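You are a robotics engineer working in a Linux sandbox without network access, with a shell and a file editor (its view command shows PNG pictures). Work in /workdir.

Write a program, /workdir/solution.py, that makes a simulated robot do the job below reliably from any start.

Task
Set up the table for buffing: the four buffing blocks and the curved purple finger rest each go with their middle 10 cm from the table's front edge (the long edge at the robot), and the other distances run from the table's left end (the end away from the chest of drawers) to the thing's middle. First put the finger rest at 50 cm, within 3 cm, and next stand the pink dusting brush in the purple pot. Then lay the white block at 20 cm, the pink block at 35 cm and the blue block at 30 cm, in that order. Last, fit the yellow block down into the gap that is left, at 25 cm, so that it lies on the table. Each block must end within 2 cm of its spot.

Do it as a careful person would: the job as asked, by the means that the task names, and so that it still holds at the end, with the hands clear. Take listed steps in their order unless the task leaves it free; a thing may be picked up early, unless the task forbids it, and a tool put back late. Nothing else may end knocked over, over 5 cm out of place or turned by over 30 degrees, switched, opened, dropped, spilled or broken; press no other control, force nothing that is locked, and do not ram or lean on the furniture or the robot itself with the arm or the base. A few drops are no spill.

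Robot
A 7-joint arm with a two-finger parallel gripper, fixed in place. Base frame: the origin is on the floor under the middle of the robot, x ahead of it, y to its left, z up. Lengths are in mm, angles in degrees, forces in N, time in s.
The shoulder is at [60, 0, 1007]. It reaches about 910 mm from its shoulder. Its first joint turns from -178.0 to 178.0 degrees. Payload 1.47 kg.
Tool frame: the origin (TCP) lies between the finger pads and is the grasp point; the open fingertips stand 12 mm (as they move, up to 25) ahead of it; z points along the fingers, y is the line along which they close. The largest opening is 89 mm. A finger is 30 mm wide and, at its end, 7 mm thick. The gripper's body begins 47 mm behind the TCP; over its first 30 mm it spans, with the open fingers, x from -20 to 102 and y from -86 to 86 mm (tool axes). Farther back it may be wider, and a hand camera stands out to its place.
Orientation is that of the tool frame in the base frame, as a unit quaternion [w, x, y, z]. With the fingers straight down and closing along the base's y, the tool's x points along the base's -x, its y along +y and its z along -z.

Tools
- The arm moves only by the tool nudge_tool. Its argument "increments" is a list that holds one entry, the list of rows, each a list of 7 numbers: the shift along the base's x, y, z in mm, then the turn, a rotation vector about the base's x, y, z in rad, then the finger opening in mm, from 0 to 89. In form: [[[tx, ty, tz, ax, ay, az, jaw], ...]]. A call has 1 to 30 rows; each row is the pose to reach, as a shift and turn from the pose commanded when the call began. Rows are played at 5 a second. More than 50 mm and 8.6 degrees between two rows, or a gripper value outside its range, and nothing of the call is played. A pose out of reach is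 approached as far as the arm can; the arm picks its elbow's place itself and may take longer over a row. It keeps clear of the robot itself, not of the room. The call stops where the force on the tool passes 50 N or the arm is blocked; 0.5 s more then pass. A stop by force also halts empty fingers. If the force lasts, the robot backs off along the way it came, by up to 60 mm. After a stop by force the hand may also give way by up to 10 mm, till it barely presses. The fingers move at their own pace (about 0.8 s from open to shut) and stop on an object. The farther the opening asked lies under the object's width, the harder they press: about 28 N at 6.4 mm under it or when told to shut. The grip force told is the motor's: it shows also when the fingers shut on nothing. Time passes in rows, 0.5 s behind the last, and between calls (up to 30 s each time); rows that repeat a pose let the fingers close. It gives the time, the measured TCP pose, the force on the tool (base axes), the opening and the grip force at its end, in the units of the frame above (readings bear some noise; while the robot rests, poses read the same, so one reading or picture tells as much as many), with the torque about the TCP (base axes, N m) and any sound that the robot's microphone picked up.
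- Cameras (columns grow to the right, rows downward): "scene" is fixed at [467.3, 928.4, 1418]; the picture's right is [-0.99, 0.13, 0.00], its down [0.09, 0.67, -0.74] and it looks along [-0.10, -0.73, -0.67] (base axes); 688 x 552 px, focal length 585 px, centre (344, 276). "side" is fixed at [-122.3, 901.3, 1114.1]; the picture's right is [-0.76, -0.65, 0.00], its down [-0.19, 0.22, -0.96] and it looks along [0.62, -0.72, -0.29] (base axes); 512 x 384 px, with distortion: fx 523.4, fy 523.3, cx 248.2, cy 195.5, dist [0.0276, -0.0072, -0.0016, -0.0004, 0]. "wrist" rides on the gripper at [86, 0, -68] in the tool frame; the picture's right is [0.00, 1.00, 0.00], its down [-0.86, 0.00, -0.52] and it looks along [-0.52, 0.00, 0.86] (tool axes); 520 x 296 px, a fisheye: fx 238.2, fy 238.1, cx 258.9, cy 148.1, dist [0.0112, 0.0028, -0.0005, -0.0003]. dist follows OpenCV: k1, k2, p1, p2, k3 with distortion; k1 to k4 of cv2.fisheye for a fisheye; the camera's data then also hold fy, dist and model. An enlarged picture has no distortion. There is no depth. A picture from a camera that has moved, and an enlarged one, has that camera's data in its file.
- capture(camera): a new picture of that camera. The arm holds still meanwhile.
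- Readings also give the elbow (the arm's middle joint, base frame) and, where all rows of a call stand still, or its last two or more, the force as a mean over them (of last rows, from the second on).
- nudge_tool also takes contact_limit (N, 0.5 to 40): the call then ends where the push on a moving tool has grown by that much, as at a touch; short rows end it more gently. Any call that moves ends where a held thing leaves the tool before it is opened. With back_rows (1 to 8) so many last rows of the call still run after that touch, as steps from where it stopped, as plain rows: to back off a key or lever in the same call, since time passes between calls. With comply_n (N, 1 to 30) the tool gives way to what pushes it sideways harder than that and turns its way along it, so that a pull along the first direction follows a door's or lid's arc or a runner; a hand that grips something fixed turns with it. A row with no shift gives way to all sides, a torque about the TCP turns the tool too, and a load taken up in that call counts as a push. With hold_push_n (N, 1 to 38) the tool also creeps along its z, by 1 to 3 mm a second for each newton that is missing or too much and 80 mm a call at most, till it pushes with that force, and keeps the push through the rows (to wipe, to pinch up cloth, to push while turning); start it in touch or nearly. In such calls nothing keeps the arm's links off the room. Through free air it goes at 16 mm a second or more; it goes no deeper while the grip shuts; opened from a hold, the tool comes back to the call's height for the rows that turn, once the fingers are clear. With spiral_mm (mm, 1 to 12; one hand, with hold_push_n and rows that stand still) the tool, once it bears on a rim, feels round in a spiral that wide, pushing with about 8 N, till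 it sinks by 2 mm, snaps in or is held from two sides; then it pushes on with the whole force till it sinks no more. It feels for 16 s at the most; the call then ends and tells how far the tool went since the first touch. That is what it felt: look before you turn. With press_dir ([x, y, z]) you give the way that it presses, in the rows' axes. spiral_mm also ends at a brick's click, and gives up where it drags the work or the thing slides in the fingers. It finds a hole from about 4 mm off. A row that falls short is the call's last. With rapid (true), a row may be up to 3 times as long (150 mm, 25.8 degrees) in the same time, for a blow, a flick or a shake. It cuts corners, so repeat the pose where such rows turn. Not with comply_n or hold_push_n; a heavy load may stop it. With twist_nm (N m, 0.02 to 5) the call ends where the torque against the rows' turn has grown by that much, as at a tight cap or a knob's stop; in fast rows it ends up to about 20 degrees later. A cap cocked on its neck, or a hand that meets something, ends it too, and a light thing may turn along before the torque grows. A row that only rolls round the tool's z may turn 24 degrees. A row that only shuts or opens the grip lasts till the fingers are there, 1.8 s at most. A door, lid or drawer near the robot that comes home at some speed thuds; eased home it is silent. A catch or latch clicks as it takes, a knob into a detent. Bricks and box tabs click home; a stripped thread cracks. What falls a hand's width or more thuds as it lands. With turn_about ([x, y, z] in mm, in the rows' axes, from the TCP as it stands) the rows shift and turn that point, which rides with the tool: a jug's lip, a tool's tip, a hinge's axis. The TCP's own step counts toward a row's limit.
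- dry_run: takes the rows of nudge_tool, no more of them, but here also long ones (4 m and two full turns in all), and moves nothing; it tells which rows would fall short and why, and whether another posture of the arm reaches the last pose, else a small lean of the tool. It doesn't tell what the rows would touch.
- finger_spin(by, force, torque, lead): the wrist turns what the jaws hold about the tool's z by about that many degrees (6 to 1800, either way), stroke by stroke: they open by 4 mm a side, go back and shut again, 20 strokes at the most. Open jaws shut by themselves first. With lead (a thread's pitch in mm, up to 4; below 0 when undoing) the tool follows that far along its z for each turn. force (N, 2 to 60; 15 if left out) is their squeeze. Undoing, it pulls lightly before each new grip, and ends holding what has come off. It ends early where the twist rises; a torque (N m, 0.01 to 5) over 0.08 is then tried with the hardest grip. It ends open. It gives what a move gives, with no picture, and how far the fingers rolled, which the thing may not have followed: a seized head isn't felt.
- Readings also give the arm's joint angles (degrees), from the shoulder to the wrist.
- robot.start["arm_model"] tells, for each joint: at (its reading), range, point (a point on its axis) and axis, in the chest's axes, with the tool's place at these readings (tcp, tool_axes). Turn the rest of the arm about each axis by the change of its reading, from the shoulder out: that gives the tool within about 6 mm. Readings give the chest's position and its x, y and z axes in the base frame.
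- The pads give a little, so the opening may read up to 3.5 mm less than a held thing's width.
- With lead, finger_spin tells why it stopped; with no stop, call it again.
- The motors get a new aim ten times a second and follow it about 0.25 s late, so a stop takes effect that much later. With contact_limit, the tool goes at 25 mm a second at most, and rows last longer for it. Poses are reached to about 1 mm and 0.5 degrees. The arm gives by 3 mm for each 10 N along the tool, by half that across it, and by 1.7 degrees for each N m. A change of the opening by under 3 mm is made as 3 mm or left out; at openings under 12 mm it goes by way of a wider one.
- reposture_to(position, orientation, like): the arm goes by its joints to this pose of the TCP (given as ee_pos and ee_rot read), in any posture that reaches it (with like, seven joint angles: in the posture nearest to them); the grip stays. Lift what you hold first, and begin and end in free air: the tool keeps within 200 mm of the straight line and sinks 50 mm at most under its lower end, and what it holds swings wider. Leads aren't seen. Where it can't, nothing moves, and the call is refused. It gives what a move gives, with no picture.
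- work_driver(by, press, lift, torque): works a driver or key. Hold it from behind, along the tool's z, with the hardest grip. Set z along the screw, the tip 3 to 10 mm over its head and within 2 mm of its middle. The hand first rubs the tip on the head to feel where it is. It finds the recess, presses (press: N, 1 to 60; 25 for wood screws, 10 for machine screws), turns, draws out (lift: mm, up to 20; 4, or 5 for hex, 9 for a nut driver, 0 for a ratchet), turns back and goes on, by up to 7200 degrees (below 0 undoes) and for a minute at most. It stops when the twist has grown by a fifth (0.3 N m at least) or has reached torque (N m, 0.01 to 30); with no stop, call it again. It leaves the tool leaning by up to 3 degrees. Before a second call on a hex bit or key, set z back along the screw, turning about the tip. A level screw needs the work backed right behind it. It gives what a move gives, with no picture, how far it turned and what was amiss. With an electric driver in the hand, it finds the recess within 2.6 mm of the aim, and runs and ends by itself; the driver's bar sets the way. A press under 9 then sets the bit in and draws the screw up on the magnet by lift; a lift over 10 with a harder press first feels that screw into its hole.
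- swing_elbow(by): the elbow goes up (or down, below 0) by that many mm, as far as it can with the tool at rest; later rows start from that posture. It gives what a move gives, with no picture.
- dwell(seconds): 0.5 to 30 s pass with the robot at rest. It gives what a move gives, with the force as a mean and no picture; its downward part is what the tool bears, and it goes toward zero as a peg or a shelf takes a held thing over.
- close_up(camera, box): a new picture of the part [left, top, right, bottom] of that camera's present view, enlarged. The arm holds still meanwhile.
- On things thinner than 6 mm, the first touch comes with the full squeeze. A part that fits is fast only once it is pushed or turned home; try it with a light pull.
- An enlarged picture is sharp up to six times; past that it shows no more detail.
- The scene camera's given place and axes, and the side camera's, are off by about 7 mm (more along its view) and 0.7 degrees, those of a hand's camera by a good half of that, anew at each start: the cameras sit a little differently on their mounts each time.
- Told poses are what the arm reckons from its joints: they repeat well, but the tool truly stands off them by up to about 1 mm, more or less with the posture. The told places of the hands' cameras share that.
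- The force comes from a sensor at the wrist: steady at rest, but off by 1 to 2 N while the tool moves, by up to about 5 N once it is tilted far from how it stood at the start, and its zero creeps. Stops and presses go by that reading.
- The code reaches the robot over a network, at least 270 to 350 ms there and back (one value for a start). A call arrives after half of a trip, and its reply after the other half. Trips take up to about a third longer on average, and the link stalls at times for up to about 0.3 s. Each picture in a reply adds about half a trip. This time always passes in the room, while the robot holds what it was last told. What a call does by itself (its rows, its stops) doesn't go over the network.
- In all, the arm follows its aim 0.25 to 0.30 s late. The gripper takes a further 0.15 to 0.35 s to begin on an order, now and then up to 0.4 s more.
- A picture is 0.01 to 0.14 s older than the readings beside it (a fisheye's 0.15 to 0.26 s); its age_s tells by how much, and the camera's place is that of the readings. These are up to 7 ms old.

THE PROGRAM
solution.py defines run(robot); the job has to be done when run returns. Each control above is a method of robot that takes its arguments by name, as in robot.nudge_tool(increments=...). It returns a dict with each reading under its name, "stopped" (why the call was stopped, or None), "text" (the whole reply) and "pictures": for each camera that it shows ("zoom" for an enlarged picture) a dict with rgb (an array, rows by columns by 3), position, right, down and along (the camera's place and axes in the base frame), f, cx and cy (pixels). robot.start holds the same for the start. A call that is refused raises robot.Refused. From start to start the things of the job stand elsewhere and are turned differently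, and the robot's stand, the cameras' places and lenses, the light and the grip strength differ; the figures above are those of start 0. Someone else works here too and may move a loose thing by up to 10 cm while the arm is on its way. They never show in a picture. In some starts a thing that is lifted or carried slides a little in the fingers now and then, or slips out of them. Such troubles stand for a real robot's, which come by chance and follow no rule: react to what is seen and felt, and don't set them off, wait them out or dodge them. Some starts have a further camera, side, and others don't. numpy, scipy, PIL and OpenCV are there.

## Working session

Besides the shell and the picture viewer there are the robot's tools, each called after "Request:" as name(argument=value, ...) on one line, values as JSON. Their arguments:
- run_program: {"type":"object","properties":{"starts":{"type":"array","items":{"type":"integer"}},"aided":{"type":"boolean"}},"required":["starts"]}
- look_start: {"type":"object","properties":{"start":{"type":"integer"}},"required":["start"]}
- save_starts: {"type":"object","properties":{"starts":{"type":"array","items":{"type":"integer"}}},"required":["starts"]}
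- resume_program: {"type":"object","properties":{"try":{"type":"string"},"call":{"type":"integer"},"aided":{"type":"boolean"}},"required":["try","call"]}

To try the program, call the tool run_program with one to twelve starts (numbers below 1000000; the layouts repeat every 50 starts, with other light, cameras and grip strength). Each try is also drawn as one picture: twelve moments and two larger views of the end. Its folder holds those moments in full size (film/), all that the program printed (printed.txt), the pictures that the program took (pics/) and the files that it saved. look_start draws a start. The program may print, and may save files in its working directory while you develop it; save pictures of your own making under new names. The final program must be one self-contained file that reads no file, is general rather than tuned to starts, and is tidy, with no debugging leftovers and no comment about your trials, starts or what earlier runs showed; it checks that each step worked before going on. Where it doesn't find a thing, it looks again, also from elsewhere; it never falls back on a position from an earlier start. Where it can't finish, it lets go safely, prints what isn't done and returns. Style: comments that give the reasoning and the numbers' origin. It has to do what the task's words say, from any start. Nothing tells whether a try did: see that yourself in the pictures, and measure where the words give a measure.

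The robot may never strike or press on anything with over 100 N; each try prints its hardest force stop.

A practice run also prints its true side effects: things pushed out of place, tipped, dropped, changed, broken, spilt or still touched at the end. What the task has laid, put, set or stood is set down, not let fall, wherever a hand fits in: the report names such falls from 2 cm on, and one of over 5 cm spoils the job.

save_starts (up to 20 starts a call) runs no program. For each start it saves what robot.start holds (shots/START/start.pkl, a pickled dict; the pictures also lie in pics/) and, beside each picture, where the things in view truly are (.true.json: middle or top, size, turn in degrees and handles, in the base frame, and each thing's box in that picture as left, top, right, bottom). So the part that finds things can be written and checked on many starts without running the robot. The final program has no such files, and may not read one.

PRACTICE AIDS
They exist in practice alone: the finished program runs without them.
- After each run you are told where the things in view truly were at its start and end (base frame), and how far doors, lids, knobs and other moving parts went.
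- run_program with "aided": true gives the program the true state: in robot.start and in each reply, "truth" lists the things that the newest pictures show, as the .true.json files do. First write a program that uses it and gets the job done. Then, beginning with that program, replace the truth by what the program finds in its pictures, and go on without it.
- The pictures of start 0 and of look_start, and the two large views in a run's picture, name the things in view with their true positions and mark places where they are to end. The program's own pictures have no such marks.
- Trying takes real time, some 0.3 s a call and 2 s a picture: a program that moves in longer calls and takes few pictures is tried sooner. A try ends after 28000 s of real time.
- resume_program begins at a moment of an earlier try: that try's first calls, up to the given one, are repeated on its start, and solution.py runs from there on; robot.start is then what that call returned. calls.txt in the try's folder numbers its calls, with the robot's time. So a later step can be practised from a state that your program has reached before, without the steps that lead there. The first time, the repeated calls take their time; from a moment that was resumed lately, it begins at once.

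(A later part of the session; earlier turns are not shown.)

Request:
run_program(starts=[349,400,401,404,407,410,418,427,502,511,536,543])

```text
start 349: the program ran to its end; ended at 335 s after 138 calls; force stops 0; side effects: none; picture: runs/020_start349/film.png
truly, at the start (base frame, mm): glitter finger rest middle [557.0, 86.0, 771.0], turned -21.0 degrees; table front strip top [375.0, 0.0, 760.0], turned -90.0 degrees; dusting brush middle [712.0, 402.0, 770.0], turned 83.0 degrees; brush pot middle [622.0, 327.0, 800.0], turned -14.0 degrees; buffing block middle [484.0, 580.0, 772.0], turned 0.0 degrees; buffing block middle [461.0, 173.0, 772.0], turned 0.0 degrees; buffing block middle [486.0, 278.0, 772.0], turned 0.0 degrees; buffing block middle [455.0, 440.0, 772.0], turned 0.0 degrees; emery board middle [380.0, -150.0, 762.0], turned -90.0 degrees; gold-stand nail tip middle [536.0, -216.0, 796.0], turned -28.0 degrees; top coat brush cap middle [709.0, 0.0, 809.0], turned -60.0 degrees; matte top coat brush cap middle [708.0, -82.0, 808.0], turned -68.0 degrees; base coat gel brush cap middle [654.0, -52.0, 769.0], turned 15.0 degrees; dip base brush cap middle [710.0, 82.0, 809.0], turned -49.0 degrees; top coat bottle middle [703.0, 0.0, 795.0], turned -60.0 degrees; gold tip stand middle [535.0, -215.0, 777.0], turned -28.0 degrees
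truly, at the end (base frame, mm): glitter finger rest middle [341.0, 246.0, 771.0], turned -19.0 degrees; table front strip top [375.0, 0.0, 760.0], turned -90.0 degrees; dusting brush middle [608.0, 335.0, 823.0], turned 156.0 degrees; brush pot middle [622.0, 326.0, 800.0], turned -16.0 degrees; buffing block middle [341.0, 546.0, 772.0], turned 0.0 degrees; buffing block middle [341.0, 396.0, 772.0], turned 0.0 degrees; buffing block middle [342.0, 447.0, 772.0], turned 0.0 degrees; buffing block middle [342.0, 496.0, 772.0], turned 0.0 degrees; left table drawer middle [446.0, 400.0, 662.0], slid to 0.0 (shut 0.0, open 300.0); sanding bit middle [615.0, 441.0, 783.0], turned to 0.0 degrees (shut 0.0, open 360.0); drill switch middle [615.0, 532.0, 794.0], slid to -0.0 (shut 0.0, open 8.0); cordless nail drill middle [615.0, 520.0, 783.0], turned -90.0 degrees; drill cradle middle [615.0, 520.0, 771.0], turned -90.0 degrees; lilac powder lid middle [625.0, 225.0, 788.0], turned -75.0 degrees; lilac powder jar middle [625.0, 225.0, 775.0], turned -75.0 degrees; soak bowl middle [580.0, 675.0, 782.0], turned -90.0 degrees
truly, parts that move: sanding bit turns from 0 (shut) to 360 (open) degrees: 0 at the start, 0 to 0 on the way, 0 at the end; left table drawer slides from 0 (shut) to 300 (open) mm: 0 at the start, 0 to 0 on the way, 0 at the end; drill switch slides from 0 (shut) to 8 (open) mm: -0 at the start, -0 to -0 on the way, -0 at the end; dust collector switch turns from -12 (shut) to 12 (open) degrees: -12 at the start, -12 to -12 on the way, -12 at the end
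The table is set up.

start 400: the program ran to its end; ended at 417 s after 168 calls; force stops 0; side effects: none; picture: runs/020_start400/film.png
truly, at the start (base frame, mm): glitter finger rest middle [523.0, 116.0, 771.0], turned -114.0 degrees; table front strip top [325.0, 50.0, 760.0], turned -90.0 degrees; dusting brush middle [662.0, 452.0, 770.0], turned 83.0 degrees; brush pot middle [541.0, 375.0, 800.0], turned 161.0 degrees; buffing block middle [404.0, 608.0, 772.0], turned 0.0 degrees; buffing block middle [414.0, 156.0, 772.0], turned 0.0 degrees; buffing block middle [433.0, 315.0, 772.0], turned 0.0 degrees; buffing block middle [405.0, 490.0, 772.0], turned 0.0 degrees; emery board middle [330.0, -100.0, 762.0], turned -90.0 degrees; top coat brush cap middle [659.0, 50.0, 809.0], turned -60.0 degrees; dip base brush cap middle [660.0, 132.0, 809.0], turned -49.0 degrees; gold-stand nail tip middle [486.0, -166.0, 796.0], turned -28.0 degrees; lilac powder lid middle [575.0, 275.0, 788.0], turned -75.0 degrees; top coat bottle middle [653.0, 50.0, 795.0], turned -60.0 degrees; dip base bottle middle [654.0, 132.0, 795.0], turned -49.0 degrees; base coat gel brush cap middle [604.0, -2.0, 769.0], turned 15.0 degrees
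truly, at the end (base frame, mm): glitter finger rest middle [290.0, 298.0, 771.0], turned -111.0 degrees; table front strip top [325.0, 50.0, 760.0], turned -90.0 degrees; dusting brush middle [532.0, 389.0, 823.0], turned 105.0 degrees; brush pot middle [541.0, 375.0, 800.0], turned 161.0 degrees; buffing block middle [289.0, 597.0, 772.0], turned 0.0 degrees; buffing block middle [290.0, 448.0, 772.0], turned 0.0 degrees; buffing block middle [289.0, 498.0, 772.0], turned 0.0 degrees; buffing block middle [290.0, 548.0, 772.0], turned 0.0 degrees; left table drawer middle [396.0, 450.0, 662.0], slid to 0.0 (shut 0.0, open 300.0); sanding bit middle [565.0, 491.0, 783.0], turned to 0.0 degrees (shut 0.0, open 360.0); drill switch middle [565.0, 582.0, 794.0], slid to -0.0 (shut 0.0, open 8.0); cordless nail drill middle [565.0, 570.0, 783.0], turned -90.0 degrees; drill cradle middle [565.0, 570.0, 771.0], turned -90.0 degrees; lilac powder lid middle [575.0, 275.0, 788.0], turned -75.0 degrees; soak bowl middle [530.0, 725.0, 782.0], turned -90.0 degrees; lilac powder jar middle [575.0, 275.0, 775.0], turned -75.0 degrees
truly, parts that move: left table drawer slides from 0 (shut) to 300 (open) mm: 0 at the start, 0 to 0 on the way, 0 at the end; sanding bit turns from 0 (shut) to 360 (open) degrees: 0 at the start, 0 to 0 on the way, 0 at the end; drill switch slides from 0 (shut) to 8 (open) mm: -0 at the start, -0 to -0 on the way, -0 at the end; dust collector switch turns from -12 (shut) to 12 (open) degrees: -12 at the start, -12 to -12 on the way, -12 at the end
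yellow block: it slipped in the fingers
The table is set up.

start 401: the program ran to its end; ended at 375 s after 154 calls; force stops 0; side effects: none; picture: runs/020_start401/film.png
truly, at the start (base frame, mm): glitter finger rest middle [593.0, 137.0, 771.0], turned 149.0 degrees; table front strip top [375.0, 50.0, 760.0], turned -90.0 degrees; dusting brush middle [712.0, 452.0, 770.0], turned 83.0 degrees; brush pot middle [629.0, 375.0, 800.0], turned -161.0 degrees; buffing block middle [442.0, 646.0, 772.0], turned 0.0 degrees; buffing block middle [470.0, 189.0, 772.0], turned 0.0 degrees; buffing block middle [487.0, 299.0, 772.0], turned 0.0 degrees; buffing block middle [471.0, 512.0, 772.0], turned 0.0 degrees
truly, at the end (base frame, mm): glitter finger rest middle [344.0, 296.0, 771.0], turned 149.0 degrees; table front strip top [375.0, 50.0, 760.0], turned -90.0 degrees; dusting brush middle [628.0, 391.0, 823.0], turned 77.0 degrees; brush pot middle [629.0, 375.0, 800.0], turned -161.0 degrees; buffing block middle [339.0, 597.0, 772.0], turned 0.0 degrees; buffing block middle [341.0, 446.0, 772.0], turned 0.0 degrees; buffing block middle [339.0, 496.0, 772.0], turned 0.0 degrees; buffing block middle [340.0, 546.0, 772.0], turned 0.0 degrees; sanding bit middle [615.0, 491.0, 783.0], turned to 0.0 degrees (shut 0.0, open 360.0); drill switch middle [615.0, 582.0, 794.0], slid to -0.0 (shut 0.0, open 8.0); cordless nail drill middle [615.0, 570.0, 783.0], turned -90.0 degrees; drill cradle middle [615.0, 570.0, 771.0], turned -90.0 degrees; lilac powder lid middle [625.0, 275.0, 788.0], turned -75.0 degrees; lilac powder jar middle [625.0, 275.0, 775.0], turned -75.0 degrees; soak bowl middle [580.0, 725.0, 782.0],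 turned -90.0 degrees
truly, parts that move: left table drawer slides from 0 (shut) to 300 (open) mm: 0 at the start, 0 to 0 on the way, 0 at the end; sanding bit turns from 0 (shut) to 360 (open) degrees: 0 at the start, 0 to 0 on the way, 0 at the end; drill switch slides from 0 (shut) to 8 (open) mm: -0 at the start, -0 to -0 on the way, -0 at the end; dust collector switch turns from -12 (shut) to 12 (open) degrees: -12 at the start, -12 to -12 on the way, -12 at the end
brush: it slipped in the fingers
The table is set up.

start 404: the program ran to its end; ended at 343 s after 145 calls; force stops 0; side effects: none; picture: runs/020_start404/film.png
truly, at the start (base frame, mm): glitter finger rest middle [573.0, -55.0, 771.0], turned -146.0 degrees; table front strip top [375.0, 50.0, 760.0], turned -90.0 degrees; dusting brush middle [712.0, 452.0, 770.0], turned 83.0 degrees; brush pot middle [585.0, 366.0, 800.0], turned -9.0 degrees; buffing block middle [498.0, 595.0, 772.0], turned 0.0 degrees; buffing block middle [484.0, 193.0, 772.0], turned 0.0 degrees; buffing block middle [461.0, 297.0, 772.0], turned 0.0 degrees; buffing block middle [455.0, 490.0, 772.0], turned 0.0 degrees
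truly, at the end (base frame, mm): glitter finger rest middle [342.0, 298.0, 771.0], turned -147.0 degrees; table front strip top [375.0, 50.0, 760.0], turned -90.0 degrees; dusting brush middle [577.0, 379.0, 823.0], turned 103.0 degrees; brush pot middle [585.0, 366.0, 800.0], turned -9.0 degrees; buffing block middle [340.0, 596.0, 772.0], turned 0.0 degrees; buffing block middle [341.0, 446.0, 772.0], turned 0.0 degrees; buffing block middle [340.0, 496.0, 772.0], turned 0.0 degrees; buffing block middle [341.0, 546.0, 772.0], turned 0.0 degrees; sanding bit middle [615.0, 491.0, 783.0], turned to 0.0 degrees (shut 0.0, open 360.0); drill switch middle [615.0, 582.0, 794.0], slid to -0.0 (shut 0.0, open 8.0); cordless nail drill middle [615.0, 570.0, 783.0], turned -90.0 degrees; drill cradle middle [615.0, 570.0, 771.0], turned -90.0 degrees; lilac powder lid middle [625.0, 275.0, 788.0], turned -75.0 degrees; lilac powder jar middle [625.0, 275.0, 775.0], turned -75.0 degrees; soak bowl middle [580.0, 725.0, 782.0], turned -90.0 degrees
truly, parts that move: sanding bit turns from 0 (shut) to 360 (open) degrees: 0 at the start, 0 to 0 on the way, 0 at the end; drill switch slides from 0 (shut) to 8 (open) mm: -0 at the start, -0 to -0 on the way, -0 at the end; dust collector switch turns from -12 (shut) to 12 (open) degrees: -12 at the start, -12 to -12 on the way, -12 at the end
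The table is set up.

start 407: the program ran to its end; ended at 331 s after 139 calls; force stops 0; side effects: none; picture: runs/020_start407/film.png
truly, at the start (base frame, mm): glitter finger rest middle [522.0, 110.0, 771.0], turned -104.0 degrees; table front strip top [325.0, 100.0, 760.0], turned -90.0 degrees; dusting brush middle [662.0, 502.0, 770.0], turned 83.0 degrees; brush pot middle [564.0, 424.0, 800.0], turned -174.0 degrees; buffing block middle [412.0, 655.0, 772.0], turned 0.0 degrees; buffing block middle [430.0, 260.0, 772.0], turned 0.0 degrees; buffing block middle [394.0, 415.0, 772.0], turned 0.0 degrees; buffing block middle [425.0, 563.0, 772.0], turned 0.0 degrees; emery board middle [330.0, -50.0, 762.0], turned -90.0 degrees; gold-stand nail tip middle [486.0, -116.0, 796.0], turned -28.0 degrees; gold tip stand middle [485.0, -115.0, 777.0], turned -28.0 degrees; silver-stand nail tip middle [479.0, -175.0, 796.0], turned -10.0 degrees; matte top coat brush cap middle [658.0, 18.0, 808.0], turned -68.0 degrees; base coat gel brush cap middle [604.0, 48.0, 769.0], turned 15.0 degrees; top coat brush cap middle [659.0, 100.0, 809.0], turned -60.0 degrees; green-stand nail tip middle [561.0, -146.0, 796.0], turned -20.0 degrees
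truly, at the end (base frame, mm): glitter finger rest middle [290.0, 349.0, 771.0], turned -102.0 degrees; table front strip top [325.0, 100.0, 760.0], turned -90.0 degrees; dusting brush middle [559.0, 440.0, 823.0], turned 118.0 degrees; brush pot middle [564.0, 424.0, 800.0], turned -174.0 degrees; buffing block middle [289.0, 647.0, 772.0], turned 0.0 degrees; buffing block middle [289.0, 497.0, 772.0], turned 0.0 degrees; buffing block middle [290.0, 547.0, 772.0], turned 0.0 degrees; buffing block middle [289.0, 596.0, 772.0], turned 0.0 degrees; left table drawer middle [396.0, 500.0, 662.0], slid to 0.0 (shut 0.0, open 300.0); sanding bit middle [565.0, 541.0, 783.0], turned to 0.0 degrees (shut 0.0, open 360.0); drill switch middle [565.0, 632.0, 794.0], slid to -0.0 (shut 0.0, open 8.0); cordless nail drill middle [565.0, 620.0, 783.0], turned -90.0 degrees; drill cradle middle [565.0, 620.0, 771.0], turned -90.0 degrees; lilac powder lid middle [575.0, 325.0, 788.0], turned -75.0 degrees; soak bowl middle [530.0, 775.0, 782.0], turned -90.0 degrees; lilac powder jar middle [575.0, 325.0, 775.0], turned -75.0 degrees
truly, parts that move: left table drawer slides from 0 (shut) to 300 (open) mm: 0 at the start, 0 to 0 on the way, 0 at the end; sanding bit turns from 0 (shut) to 360 (open) degrees: 0 at the start, 0 to 0 on the way, 0 at the end; drill switch slides from 0 (shut) to 8 (open) mm: -0 at the start, -0 to -0 on the way, -0 at the end; dust collector switch turns from -12 (shut) to 12 (open) degrees: -12 at the start, -12 to -12 on the way, -12 at the end
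The table is set up.

start 410: the program ran to its end; ended at 338 s after 142 calls; force stops 0; side effects: none; picture: runs/020_start410/film.png
truly, at the start (base frame, mm): glitter finger rest middle [519.0, -27.0, 771.0], turned -95.0 degrees; table front strip top [325.0, 0.0, 760.0], turned -90.0 degrees; dusting brush middle [662.0, 402.0, 770.0], turned 83.0 degrees; brush pot middle [534.0, 336.0, 800.0], turned -42.0 degrees; buffing block middle [434.0, 592.0, 772.0], turned 0.0 degrees; buffing block middle [436.0, 131.0, 772.0], turned 0.0 degrees; buffing block middle [421.0, 345.0, 772.0], turned 0.0 degrees; buffing block middle [405.0, 440.0, 772.0], turned 0.0 degrees
truly, at the end (base frame, mm): glitter finger rest middle [292.0, 249.0, 771.0], turned -91.0 degrees; table front strip top [325.0, 0.0, 760.0], turned -90.0 degrees; dusting brush middle [521.0, 345.0, 823.0], turned 141.0 degrees; brush pot middle [534.0, 336.0, 800.0], turned -42.0 degrees; buffing block middle [291.0, 548.0, 772.0], turned 0.0 degrees; buffing block middle [292.0, 398.0, 772.0], turned 0.0 degrees; buffing block middle [292.0, 448.0, 772.0], turned 0.0 degrees; buffing block middle [291.0, 497.0, 772.0], turned 0.0 degrees; sanding bit middle [565.0, 441.0, 783.0], turned to 0.0 degrees (shut 0.0, open 360.0); drill switch middle [565.0, 532.0, 794.0], slid to -0.0 (shut 0.0, open 8.0); cordless nail drill middle [565.0, 520.0, 783.0], turned -90.0 degrees; drill cradle middle [565.0, 520.0, 771.0], turned -90.0 degrees; lilac powder lid middle [575.0, 225.0, 788.0], turned -75.0 degrees; lilac powder jar middle [575.0, 225.0, 775.0], turned -75.0 degrees; soak bowl middle [530.0, 675.0, 782.0], turned -90.0 degrees
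truly, parts that move: left table drawer slides from 0 (shut) to 300 (open) mm: 0 at the start, 0 to 0 on the way, 0 at the end; sanding bit turns from 0 (shut) to 360 (open) degrees: 0 at the start, 0 to 0 on the way, 0 at the end; drill switch slides from 0 (shut) to 8 (open) mm: -0 at the start, -0 to -0 on the way, -0 at the end; dust collector switch turns from -12 (shut) to 12 (open) degrees: -12 at the start, -12 to -12 on the way, -12 at the end; collector fan turns from 0 (shut) to 360 (open) degrees: -0 at the start, -0 to -0 on the way, -0 at the end
The table is set up.

start 418: the program ran to its end; ended at 356 s after 145 calls; force stops 0; side effects: none; picture: runs/020_start418/film.png
truly, at the start (base frame, mm): glitter finger rest middle [519.0, 83.0, 771.0], turned -88.0 degrees; table front strip top [325.0, 50.0, 760.0], turned -90.0 degrees; dusting brush middle [662.0, 452.0, 770.0], turned 83.0 degrees; brush pot middle [561.0, 417.0, 800.0], turned -88.0 degrees; buffing block middle [388.0, 681.0, 772.0], turned 0.0 degrees; buffing block middle [385.0, 175.0, 772.0], turned 0.0 degrees; buffing block middle [427.0, 335.0, 772.0], turned 0.0 degrees; buffing block middle [401.0, 535.0, 772.0], turned 0.0 degrees; lilac powder lid middle [575.0, 275.0, 788.0], turned -75.0 degrees
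truly, at the end (base frame, mm): glitter finger rest middle [291.0, 295.0, 771.0], turned -86.0 degrees; table front strip top [325.0, 50.0, 760.0], turned -90.0 degrees; dusting brush middle [550.0, 428.0, 823.0], turned 122.0 degrees; brush pot middle [561.0, 417.0, 800.0], turned -88.0 degrees; buffing block middle [291.0, 595.0, 772.0], turned 0.0 degrees; buffing block middle [291.0, 445.0, 772.0], turned 0.0 degrees; buffing block middle [291.0, 494.0, 772.0], turned 0.0 degrees; buffing block middle [291.0, 545.0, 772.0], turned 0.0 degrees; sanding bit middle [565.0, 491.0, 783.0], turned to 0.0 degrees (shut 0.0, open 360.0); drill switch middle [565.0, 582.0, 794.0], slid to -0.0 (shut 0.0, open 8.0); cordless nail drill middle [565.0, 570.0, 783.0], turned -90.0 degrees; drill cradle middle [565.0, 570.0, 771.0], turned -90.0 degrees; lilac powder lid middle [575.0, 275.0, 788.0], turned -75.0 degrees; lilac powder jar middle [575.0, 275.0, 775.0], turned -75.0 degrees; soak bowl middle [530.0, 725.0, 782.0], turned -90.0 degrees
truly, parts that move: sanding bit turns from 0 (shut) to 360 (open) degrees: 0 at the start, 0 to 0 on the way, 0 at the end; drill switch slides from 0 (shut) to 8 (open) mm: -0 at the start, -0 to -0 on the way, -0 at the end; dust collector switch turns from -12 (shut) to 12 (open) degrees: -12 at the start, -12 to -12 on the way, -12 at the end; collector fan turns from 0 (shut) to 360 (open) degrees: -0 at the start, -0 to -0 on the way, -0 at the end
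The table is set up.

start 427: the program ran to its end; ended at 388 s after 165 calls; force stops 0; side effects: none; picture: runs/020_start427/film.png
truly, at the start (base frame, mm): glitter finger rest middle [197.0, -552.0, 771.0], turned -142.0 degrees; table front strip top [100.0, -325.0, 760.0], turned 180.0 degrees; dusting brush middle [502.0, -662.0, 770.0], turned -7.0 degrees; brush pot middle [444.0, -581.0, 800.0], turned 164.0 degrees; buffing block middle [772.0, -418.0, 772.0], turned -90.0 degrees; buffing block middle [260.0, -430.0, 772.0], turned -90.0 degrees; buffing block middle [481.0, -430.0, 772.0], turned -90.0 degrees; buffing block middle [548.0, -406.0, 772.0], turned -90.0 degrees; desk lamp head middle [257.0, -745.0, 1230.0], turned to 0.0 degrees (shut -45.0, open 45.0); dip base brush cap middle [183.0, -660.0, 809.0], turned -139.0 degrees; top coat brush cap middle [100.0, -659.0, 809.0], turned -150.0 degrees; activator brush cap middle [141.0, -683.0, 809.0], turned 174.0 degrees; lilac powder lid middle [325.0, -575.0, 788.0], turned -165.0 degrees; dip base bottle middle [183.0, -654.0, 795.0], turned -139.0 degrees; lilac powder jar middle [325.0, -575.0, 775.0], turned -165.0 degrees; top coat bottle middle [100.0, -653.0, 795.0], turned -150.0 degrees
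truly, at the end (base frame, mm): glitter finger rest middle [343.0, -290.0, 771.0], turned -120.0 degrees; table front strip top [100.0, -325.0, 760.0], turned 180.0 degrees; dusting brush middle [433.0, -593.0, 823.0], turned -140.0 degrees; brush pot middle [444.0, -581.0, 800.0], turned 164.0 degrees; buffing block middle [645.0, -293.0, 772.0], turned -90.0 degrees; buffing block middle [495.0, -291.0, 772.0], turned -90.0 degrees; buffing block middle [545.0, -291.0, 772.0], turned -90.0 degrees; buffing block middle [596.0, -291.0, 772.0], turned -90.0 degrees; left table drawer middle [500.0, -396.0, 662.0], slid to 0.0 (shut 0.0, open 300.0); sanding bit middle [541.0, -565.0, 783.0], turned to 0.0 degrees (shut 0.0, open 360.0); drill switch middle [632.0, -565.0, 794.0], slid to -0.0 (shut 0.0, open 8.0); cordless nail drill middle [620.0, -565.0, 783.0], turned 180.0 degrees; drill cradle middle [620.0, -565.0, 771.0], turned 180.0 degrees; lilac powder lid middle [325.0, -575.0, 788.0], turned -165.0 degrees; lilac powder jar middle [325.0, -575.0, 775.0], turned -165.0 degrees; soak bowl middle [775.0, -530.0, 782.0], turned -180.0 degrees
truly, parts that move: desk lamp head turns from -45 (shut) to 45 (open) degrees: 0 at the start, 0 to 0 on the way, 0 at the end; left table drawer slides from 0 (shut) to 300 (open) mm: 0 at the start, 0 to 0 on the way, 0 at the end; sanding bit turns from 0 (shut) to 360 (open) degrees: 0 at the start, 0 to 0 on the way, 0 at the end; drill switch slides from 0 (shut) to 8 (open) mm: -0 at the start, -0 to -0 on the way, -0 at the end; dust collector switch turns from -12 (shut) to 12 (open) degrees: -12 at the start, -12 to -12 on the way, -12 at the end
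The table is set up.

start 502: the program ran to its end; ended at 346 s after 145 calls; force stops 0; side effects: none; picture: runs/020_start502/film.png
truly, at the start (base frame, mm): glitter finger rest middle [525.0, 69.0, 771.0], turned -178.0 degrees; table front strip top [325.0, 50.0, 760.0], turned -90.0 degrees; dusting brush middle [662.0, 452.0, 770.0], turned 83.0 degrees; brush pot middle [550.0, 380.0, 800.0], turned -90.0 degrees; buffing block middle [412.0, 700.0, 772.0], turned 0.0 degrees; buffing block middle [422.0, 219.0, 772.0], turned 0.0 degrees; buffing block middle [445.0, 424.0, 772.0], turned 0.0 degrees; buffing block middle [405.0, 490.0, 772.0], turned 0.0 degrees; sanding bit middle [565.0, 491.0, 783.0], turned to 0.0 degrees (shut 0.0, open 360.0); lilac powder lid middle [575.0, 275.0, 788.0], turned -75.0 degrees
truly, at the end (base frame, mm): glitter finger rest middle [290.0, 296.0, 771.0], turned -157.0 degrees; table front strip top [325.0, 50.0, 760.0], turned -90.0 degrees; dusting brush middle [541.0, 395.0, 823.0], turned 115.0 degrees; brush pot middle [550.0, 380.0, 800.0], turned -90.0 degrees; buffing block middle [292.0, 595.0, 772.0], turned 1.0 degrees; buffing block middle [291.0, 445.0, 772.0], turned 0.0 degrees; buffing block middle [290.0, 495.0, 772.0], turned -179.0 degrees; buffing block middle [290.0, 545.0, 772.0], turned 0.0 degrees; left table drawer middle [396.0, 450.0, 662.0], slid to 0.0 (shut 0.0, open 300.0); sanding bit middle [565.0, 491.0, 783.0], turned to 0.0 degrees (shut 0.0, open 360.0); drill switch middle [565.0, 582.0, 794.0], slid to -0.0 (shut 0.0, open 8.0); cordless nail drill middle [565.0, 570.0, 783.0], turned -90.0 degrees; drill cradle middle [565.0, 570.0, 771.0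], turned -90.0 degrees; lilac powder lid middle [575.0, 275.0, 788.0], turned -75.0 degrees; lilac powder jar middle [575.0, 275.0, 775.0], turned -75.0 degrees; soak bowl middle [530.0, 725.0, 782.0], turned -90.0 degrees
truly, parts that move: sanding bit turns from 0 (shut) to 360 (open) degrees: 0 at the start, 0 to 0 on the way, 0 at the end; left table drawer slides from 0 (shut) to 300 (open) mm: 0 at the start, 0 to 0 on the way, 0 at the end; drill switch slides from 0 (shut) to 8 (open) mm: -0 at the start, -0 to -0 on the way, -0 at the end; dust collector switch turns from -12 (shut) to 12 (open) degrees: -12 at the start, -12 to -12 on the way, -12 at the end
The table is set up.

start 511: the program ran to its end; ended at 333 s after 140 calls; force stops 0; side effects: none; picture: runs/020_start511/film.png
truly, at the start (base frame, mm): glitter finger rest middle [569.0, 181.0, 771.0], turned -71.0 degrees; table front strip top [375.0, 100.0, 760.0], turned -90.0 degrees; dusting brush middle [712.0, 502.0, 770.0], turned 83.0 degrees; brush pot middle [636.0, 453.0, 800.0], turned -111.0 degrees; buffing block middle [452.0, 678.0, 772.0], turned 0.0 degrees; buffing block middle [462.0, 270.0, 772.0], turned 0.0 degrees; buffing block middle [499.0, 427.0, 772.0], turned 0.0 degrees; buffing block middle [456.0, 554.0, 772.0], turned 0.0 degrees; emery board middle [380.0, -50.0, 762.0], turned -90.0 degrees; gold-stand nail tip middle [536.0, -116.0, 796.0], turned -28.0 degrees; top coat brush cap middle [709.0, 100.0, 809.0], turned -60.0 degrees; matte top coat brush cap middle [708.0, 18.0, 808.0], turned -68.0 degrees; base coat gel brush cap middle [654.0, 48.0, 769.0], turned 15.0 degrees; dip base brush cap middle [710.0, 182.0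, 809.0], turned -49.0 degrees; gold tip stand middle [535.0, -115.0, 777.0], turned -28.0 degrees; top coat bottle middle [703.0, 100.0, 795.0], turned -60.0 degrees
truly, at the end (base frame, mm): glitter finger rest middle [340.0, 347.0, 771.0], turned -69.0 degrees; table front strip top [375.0, 100.0, 760.0], turned -90.0 degrees; dusting brush middle [628.0, 468.0, 823.0], turned 130.0 degrees; brush pot middle [636.0, 453.0, 800.0], turned -111.0 degrees; buffing block middle [340.0, 645.0, 772.0], turned 0.0 degrees; buffing block middle [340.0, 496.0, 772.0], turned 0.0 degrees; buffing block middle [338.0, 546.0, 772.0], turned 0.0 degrees; buffing block middle [340.0, 596.0, 772.0], turned 0.0 degrees; sanding bit middle [615.0, 541.0, 783.0], turned to 0.0 degrees (shut 0.0, open 360.0); drill switch middle [615.0, 632.0, 794.0], slid to -0.0 (shut 0.0, open 8.0); cordless nail drill middle [615.0, 620.0, 783.0], turned -90.0 degrees; drill cradle middle [615.0, 620.0, 771.0], turned -90.0 degrees; lilac powder lid middle [625.0, 325.0, 788.0], turned -75.0 degrees; lilac powder jar middle [625.0, 325.0, 775.0], turned -75.0 degrees; soak bowl middle [580.0, 775.0, 782.0], turned -90.0 degrees
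truly, parts that move: sanding bit turns from 0 (shut) to 360 (open) degrees: 0 at the start, 0 to 0 on the way, 0 at the end; drill switch slides from 0 (shut) to 8 (open) mm: -0 at the start, -0 to -0 on the way, -0 at the end; dust collector switch turns from -12 (shut) to 12 (open) degrees: -12 at the start, -12 to -12 on the way, -12 at the end
The table is set up.

start 536: the program ran to its end; ended at 331 s after 142 calls; force stops 0; side effects: none; picture: runs/020_start536/film.png
truly, at the start (base frame, mm): glitter finger rest middle [558.0, 32.0, 771.0], turned -5.0 degrees; table front strip top [375.0, 100.0, 760.0], turned -90.0 degrees; dusting brush middle [712.0, 502.0, 770.0], turned 83.0 degrees; brush pot middle [554.0, 424.0, 800.0], turned -178.0 degrees; buffing block middle [464.0, 638.0, 772.0], turned 0.0 degrees; buffing block middle [480.0, 238.0, 772.0], turned 0.0 degrees; buffing block middle [498.0, 482.0, 772.0], turned 0.0 degrees; buffing block middle [469.0, 529.0, 772.0], turned 0.0 degrees; emery board middle [380.0, -50.0, 762.0], turned -90.0 degrees; gold-stand nail tip middle [536.0, -116.0, 796.0], turned -28.0 degrees; lilac powder lid middle [625.0, 325.0, 788.0], turned -75.0 degrees; top coat brush cap middle [709.0, 100.0, 809.0], turned -60.0 degrees; dip base brush cap middle [710.0, 182.0, 809.0], turned -49.0 degrees; gold tip stand middle [535.0, -115.0, 777.0], turned -28.0 degrees; base coat gel brush cap middle [654.0, 48.0, 769.0], turned 15.0 degrees; lilac powder jar middle [625.0, 325.0, 775.0], turned -75.0 degrees
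truly, at the end (base frame, mm): glitter finger rest middle [338.0, 347.0, 771.0], turned -1.0 degrees; table front strip top [375.0, 100.0, 760.0], turned -90.0 degrees; dusting brush middle [542.0, 435.0, 823.0], turned 141.0 degrees; brush pot middle [554.0, 424.0, 800.0], turned -178.0 degrees; buffing block middle [339.0, 647.0, 772.0], turned 0.0 degrees; buffing block middle [339.0, 497.0, 772.0], turned 0.0 degrees; buffing block middle [340.0, 546.0, 772.0], turned -180.0 degrees; buffing block middle [340.0, 596.0, 772.0], turned 0.0 degrees; sanding bit middle [615.0, 541.0, 783.0], turned to 0.0 degrees (shut 0.0, open 360.0); drill switch middle [615.0, 632.0, 794.0], slid to -0.0 (shut 0.0, open 8.0); cordless nail drill middle [615.0, 620.0, 783.0], turned -90.0 degrees; drill cradle middle [615.0, 620.0, 771.0], turned -90.0 degrees; lilac powder lid middle [625.0, 325.0, 788.0], turned -75.0 degrees; lilac powder jar middle [625.0, 325.0, 775.0], turned -75.0 degrees; soak bowl middle [580.0, 775.0, 782.0], turned -90.0 degrees
truly, parts that move: sanding bit turns from 0 (shut) to 360 (open) degrees: 0 at the start, 0 to 0 on the way, 0 at the end; drill switch slides from 0 (shut) to 8 (open) mm: -0 at the start, -0 to -0 on the way, -0 at the end; dust collector switch turns from -12 (shut) to 12 (open) degrees: -12 at the start, -12 to -12 on the way, -12 at the end
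The table is set up.

start 543: the program ran to its end; ended at 353 s after 146 calls; force stops 0; side effects: none; picture: runs/020_start543/film.png
truly, at the start (base frame, mm): glitter finger rest middle [560.0, 130.0, 771.0], turned 56.0 degrees; table front strip top [325.0, 50.0, 760.0], turned -90.0 degrees; dusting brush middle [662.0, 452.0, 770.0], turned 83.0 degrees; brush pot middle [552.0, 408.0, 800.0], turned -176.0 degrees; buffing block middle [420.0, 701.0, 772.0], turned 0.0 degrees; buffing block middle [417.0, 229.0, 772.0], turned 0.0 degrees; buffing block middle [412.0, 388.0, 772.0], turned 0.0 degrees; buffing block middle [420.0, 501.0, 772.0], turned 0.0 degrees; lilac powder lid middle [575.0, 275.0, 788.0], turned -75.0 degrees; lilac powder jar middle [575.0, 275.0, 775.0], turned -75.0 degrees; sanding bit middle [565.0, 491.0, 783.0], turned to 0.0 degrees (shut 0.0, open 360.0); white powder lid middle [665.0, 285.0, 788.0], turned -65.0 degrees; drill switch middle [565.0, 582.0, 794.0], slid to -0.0 (shut 0.0, open 8.0); cordless nail drill middle [565.0, 570.0, 783.0], turned -90.0 degrees; white powder jar middle [665.0, 285.0, 775.0], turned -65.0 degrees; desk lamp head middle [745.0, 207.0, 1230.0], turned to 0.0 degrees (shut -45.0, open 45.0)
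truly, at the end (base frame, mm): glitter finger rest middle [290.0, 295.0, 771.0], turned -22.0 degrees; table front strip top [325.0, 50.0, 760.0], turned -90.0 degrees; dusting brush middle [540.0, 420.0, 823.0], turned 130.0 degrees; brush pot middle [552.0, 408.0, 800.0], turned -176.0 degrees; buffing block middle [290.0, 596.0, 772.0], turned 0.0 degrees; buffing block middle [290.0, 445.0, 772.0], turned 0.0 degrees; buffing block middle [290.0, 496.0, 772.0], turned 0.0 degrees; buffing block middle [289.0, 546.0, 772.0], turned 0.0 degrees; left table drawer middle [396.0, 450.0, 662.0], slid to 0.0 (shut 0.0, open 300.0); sanding bit middle [565.0, 491.0, 783.0], turned to 0.0 degrees (shut 0.0, open 360.0); drill switch middle [565.0, 582.0, 794.0], slid to -0.0 (shut 0.0, open 8.0); cordless nail drill middle [565.0, 570.0, 783.0], turned -90.0 degrees; drill cradle middle [565.0, 570.0, 771.0], turned -90.0 degrees; lilac powder lid middle [575.0, 275.0, 788.0], turned -75.0 degrees; lilac powder jar middle [575.0, 275.0, 775.0], turned -75.0 degrees; soak bowl middle [530.0, 725.0, 782.0], turned -90.0 degrees
truly, parts that move: sanding bit turns from 0 (shut) to 360 (open) degrees: 0 at the start, 0 to 0 on the way, 0 at the end; drill switch slides from 0 (shut) to 8 (open) mm: -0 at the start, -0 to -0 on the way, -0 at the end; desk lamp head turns from -45 (shut) to 45 (open) degrees: 0 at the start, 0 to 0 on the way, 0 at the end; left table drawer slides from 0 (shut) to 300 (open) mm: 0 at the start, 0 to 0 on the way, 0 at the end; dust collector switch turns from -12 (shut) to 12 (open) degrees: -12 at the start, -12 to -12 on the way, -12 at the end
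The table is set up.
```

```bash
cd /workdir && md5sum solution.py dev/final_019.py runs/020_start543/solution.py
for s in 019_start334 019_start341 019_start344 019_start346 020_start400 020_start401; do echo "== $s"; grep -i -n -E "left the tool|thud|slip|sound" runs/$s/calls.txt | cut -c1-330; done; head -5 runs/020_start400/calls.txt | cut -c1-200
```

```text
51f5236274688ba845516e5e3605efb6  solution.py
51f5236274688ba845516e5e3605efb6  dev/final_019.py
51f5236274688ba845516e5e3605efb6  runs/020_start543/solution.py
== 019_start334
== 019_start341
== 019_start344
== 019_start346
== 020_start400
== 020_start401
1 2.4 s reposture_to
2 2.7 s capture
3 5.1 s reposture_to
4 5.6 s capture
5 8.4 s reposture_to
```

```bash
cd /workdir && grep -h -A2 "left the tool" runs/018_start22[59]/log.txt runs/017_start153/log.txt | sed -E 's/ j \[[^]]*\]//; s/ F \[[^]]*\]//' | cut -c1-300
```

```text
65 nudge_tool {} rows 24 166.6 [325.4, 438.2, 842.0] w 0.0 elb 1244 stopped in row 5: the held thing left the tool; the commanded pose is now the measured one HELD brush tool[-59. -12.  45.] h10 tilt 18
66 nudge_tool {} rows 3 168.6 [325.5, 438.2, 842.0] w 12.0 elb 1244  
67 nudge_tool {} rows 12 171.9 [325.3, 438.2, 969.9] w 12.0 elb 1271  
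--
43 nudge_tool {} rows 25 106.4 [294.0, 211.5, 806.2] w 19.5 elb 1304 stopped in row 19: the held thing left the tool; the commanded pose is now the measured one 
44 nudge_tool {'contact_limit': 3.0} rows 9 107.7 [294.2, 212.6, 808.5] w 0.0 elb 1304 stopped in row 2: TOUCH HELD finger rest tool[ 1. 14. 38.] h11 tilt 0
45 nudge_tool {} rows 3 109.5 [294.1, 212.3, 808.8] w 12.0 elb 1304  
--
180 nudge_tool {} rows 4 413.0 [402.9, 491.4, 850.0] w 0.0 elb 1229 stopped in row 4: the held thing left the tool; the commanded pose is now the measured one HELD block tool[-3. -0. 78.] h12 tilt 0
181 nudge_tool {} rows 3 414.9 [403.0, 491.3, 850.1] w 11.9 elb 1229  
182 nudge_tool {} rows 11 417.9 [403.1, 491.2, 970.3] w 11.9 elb 1249  
```

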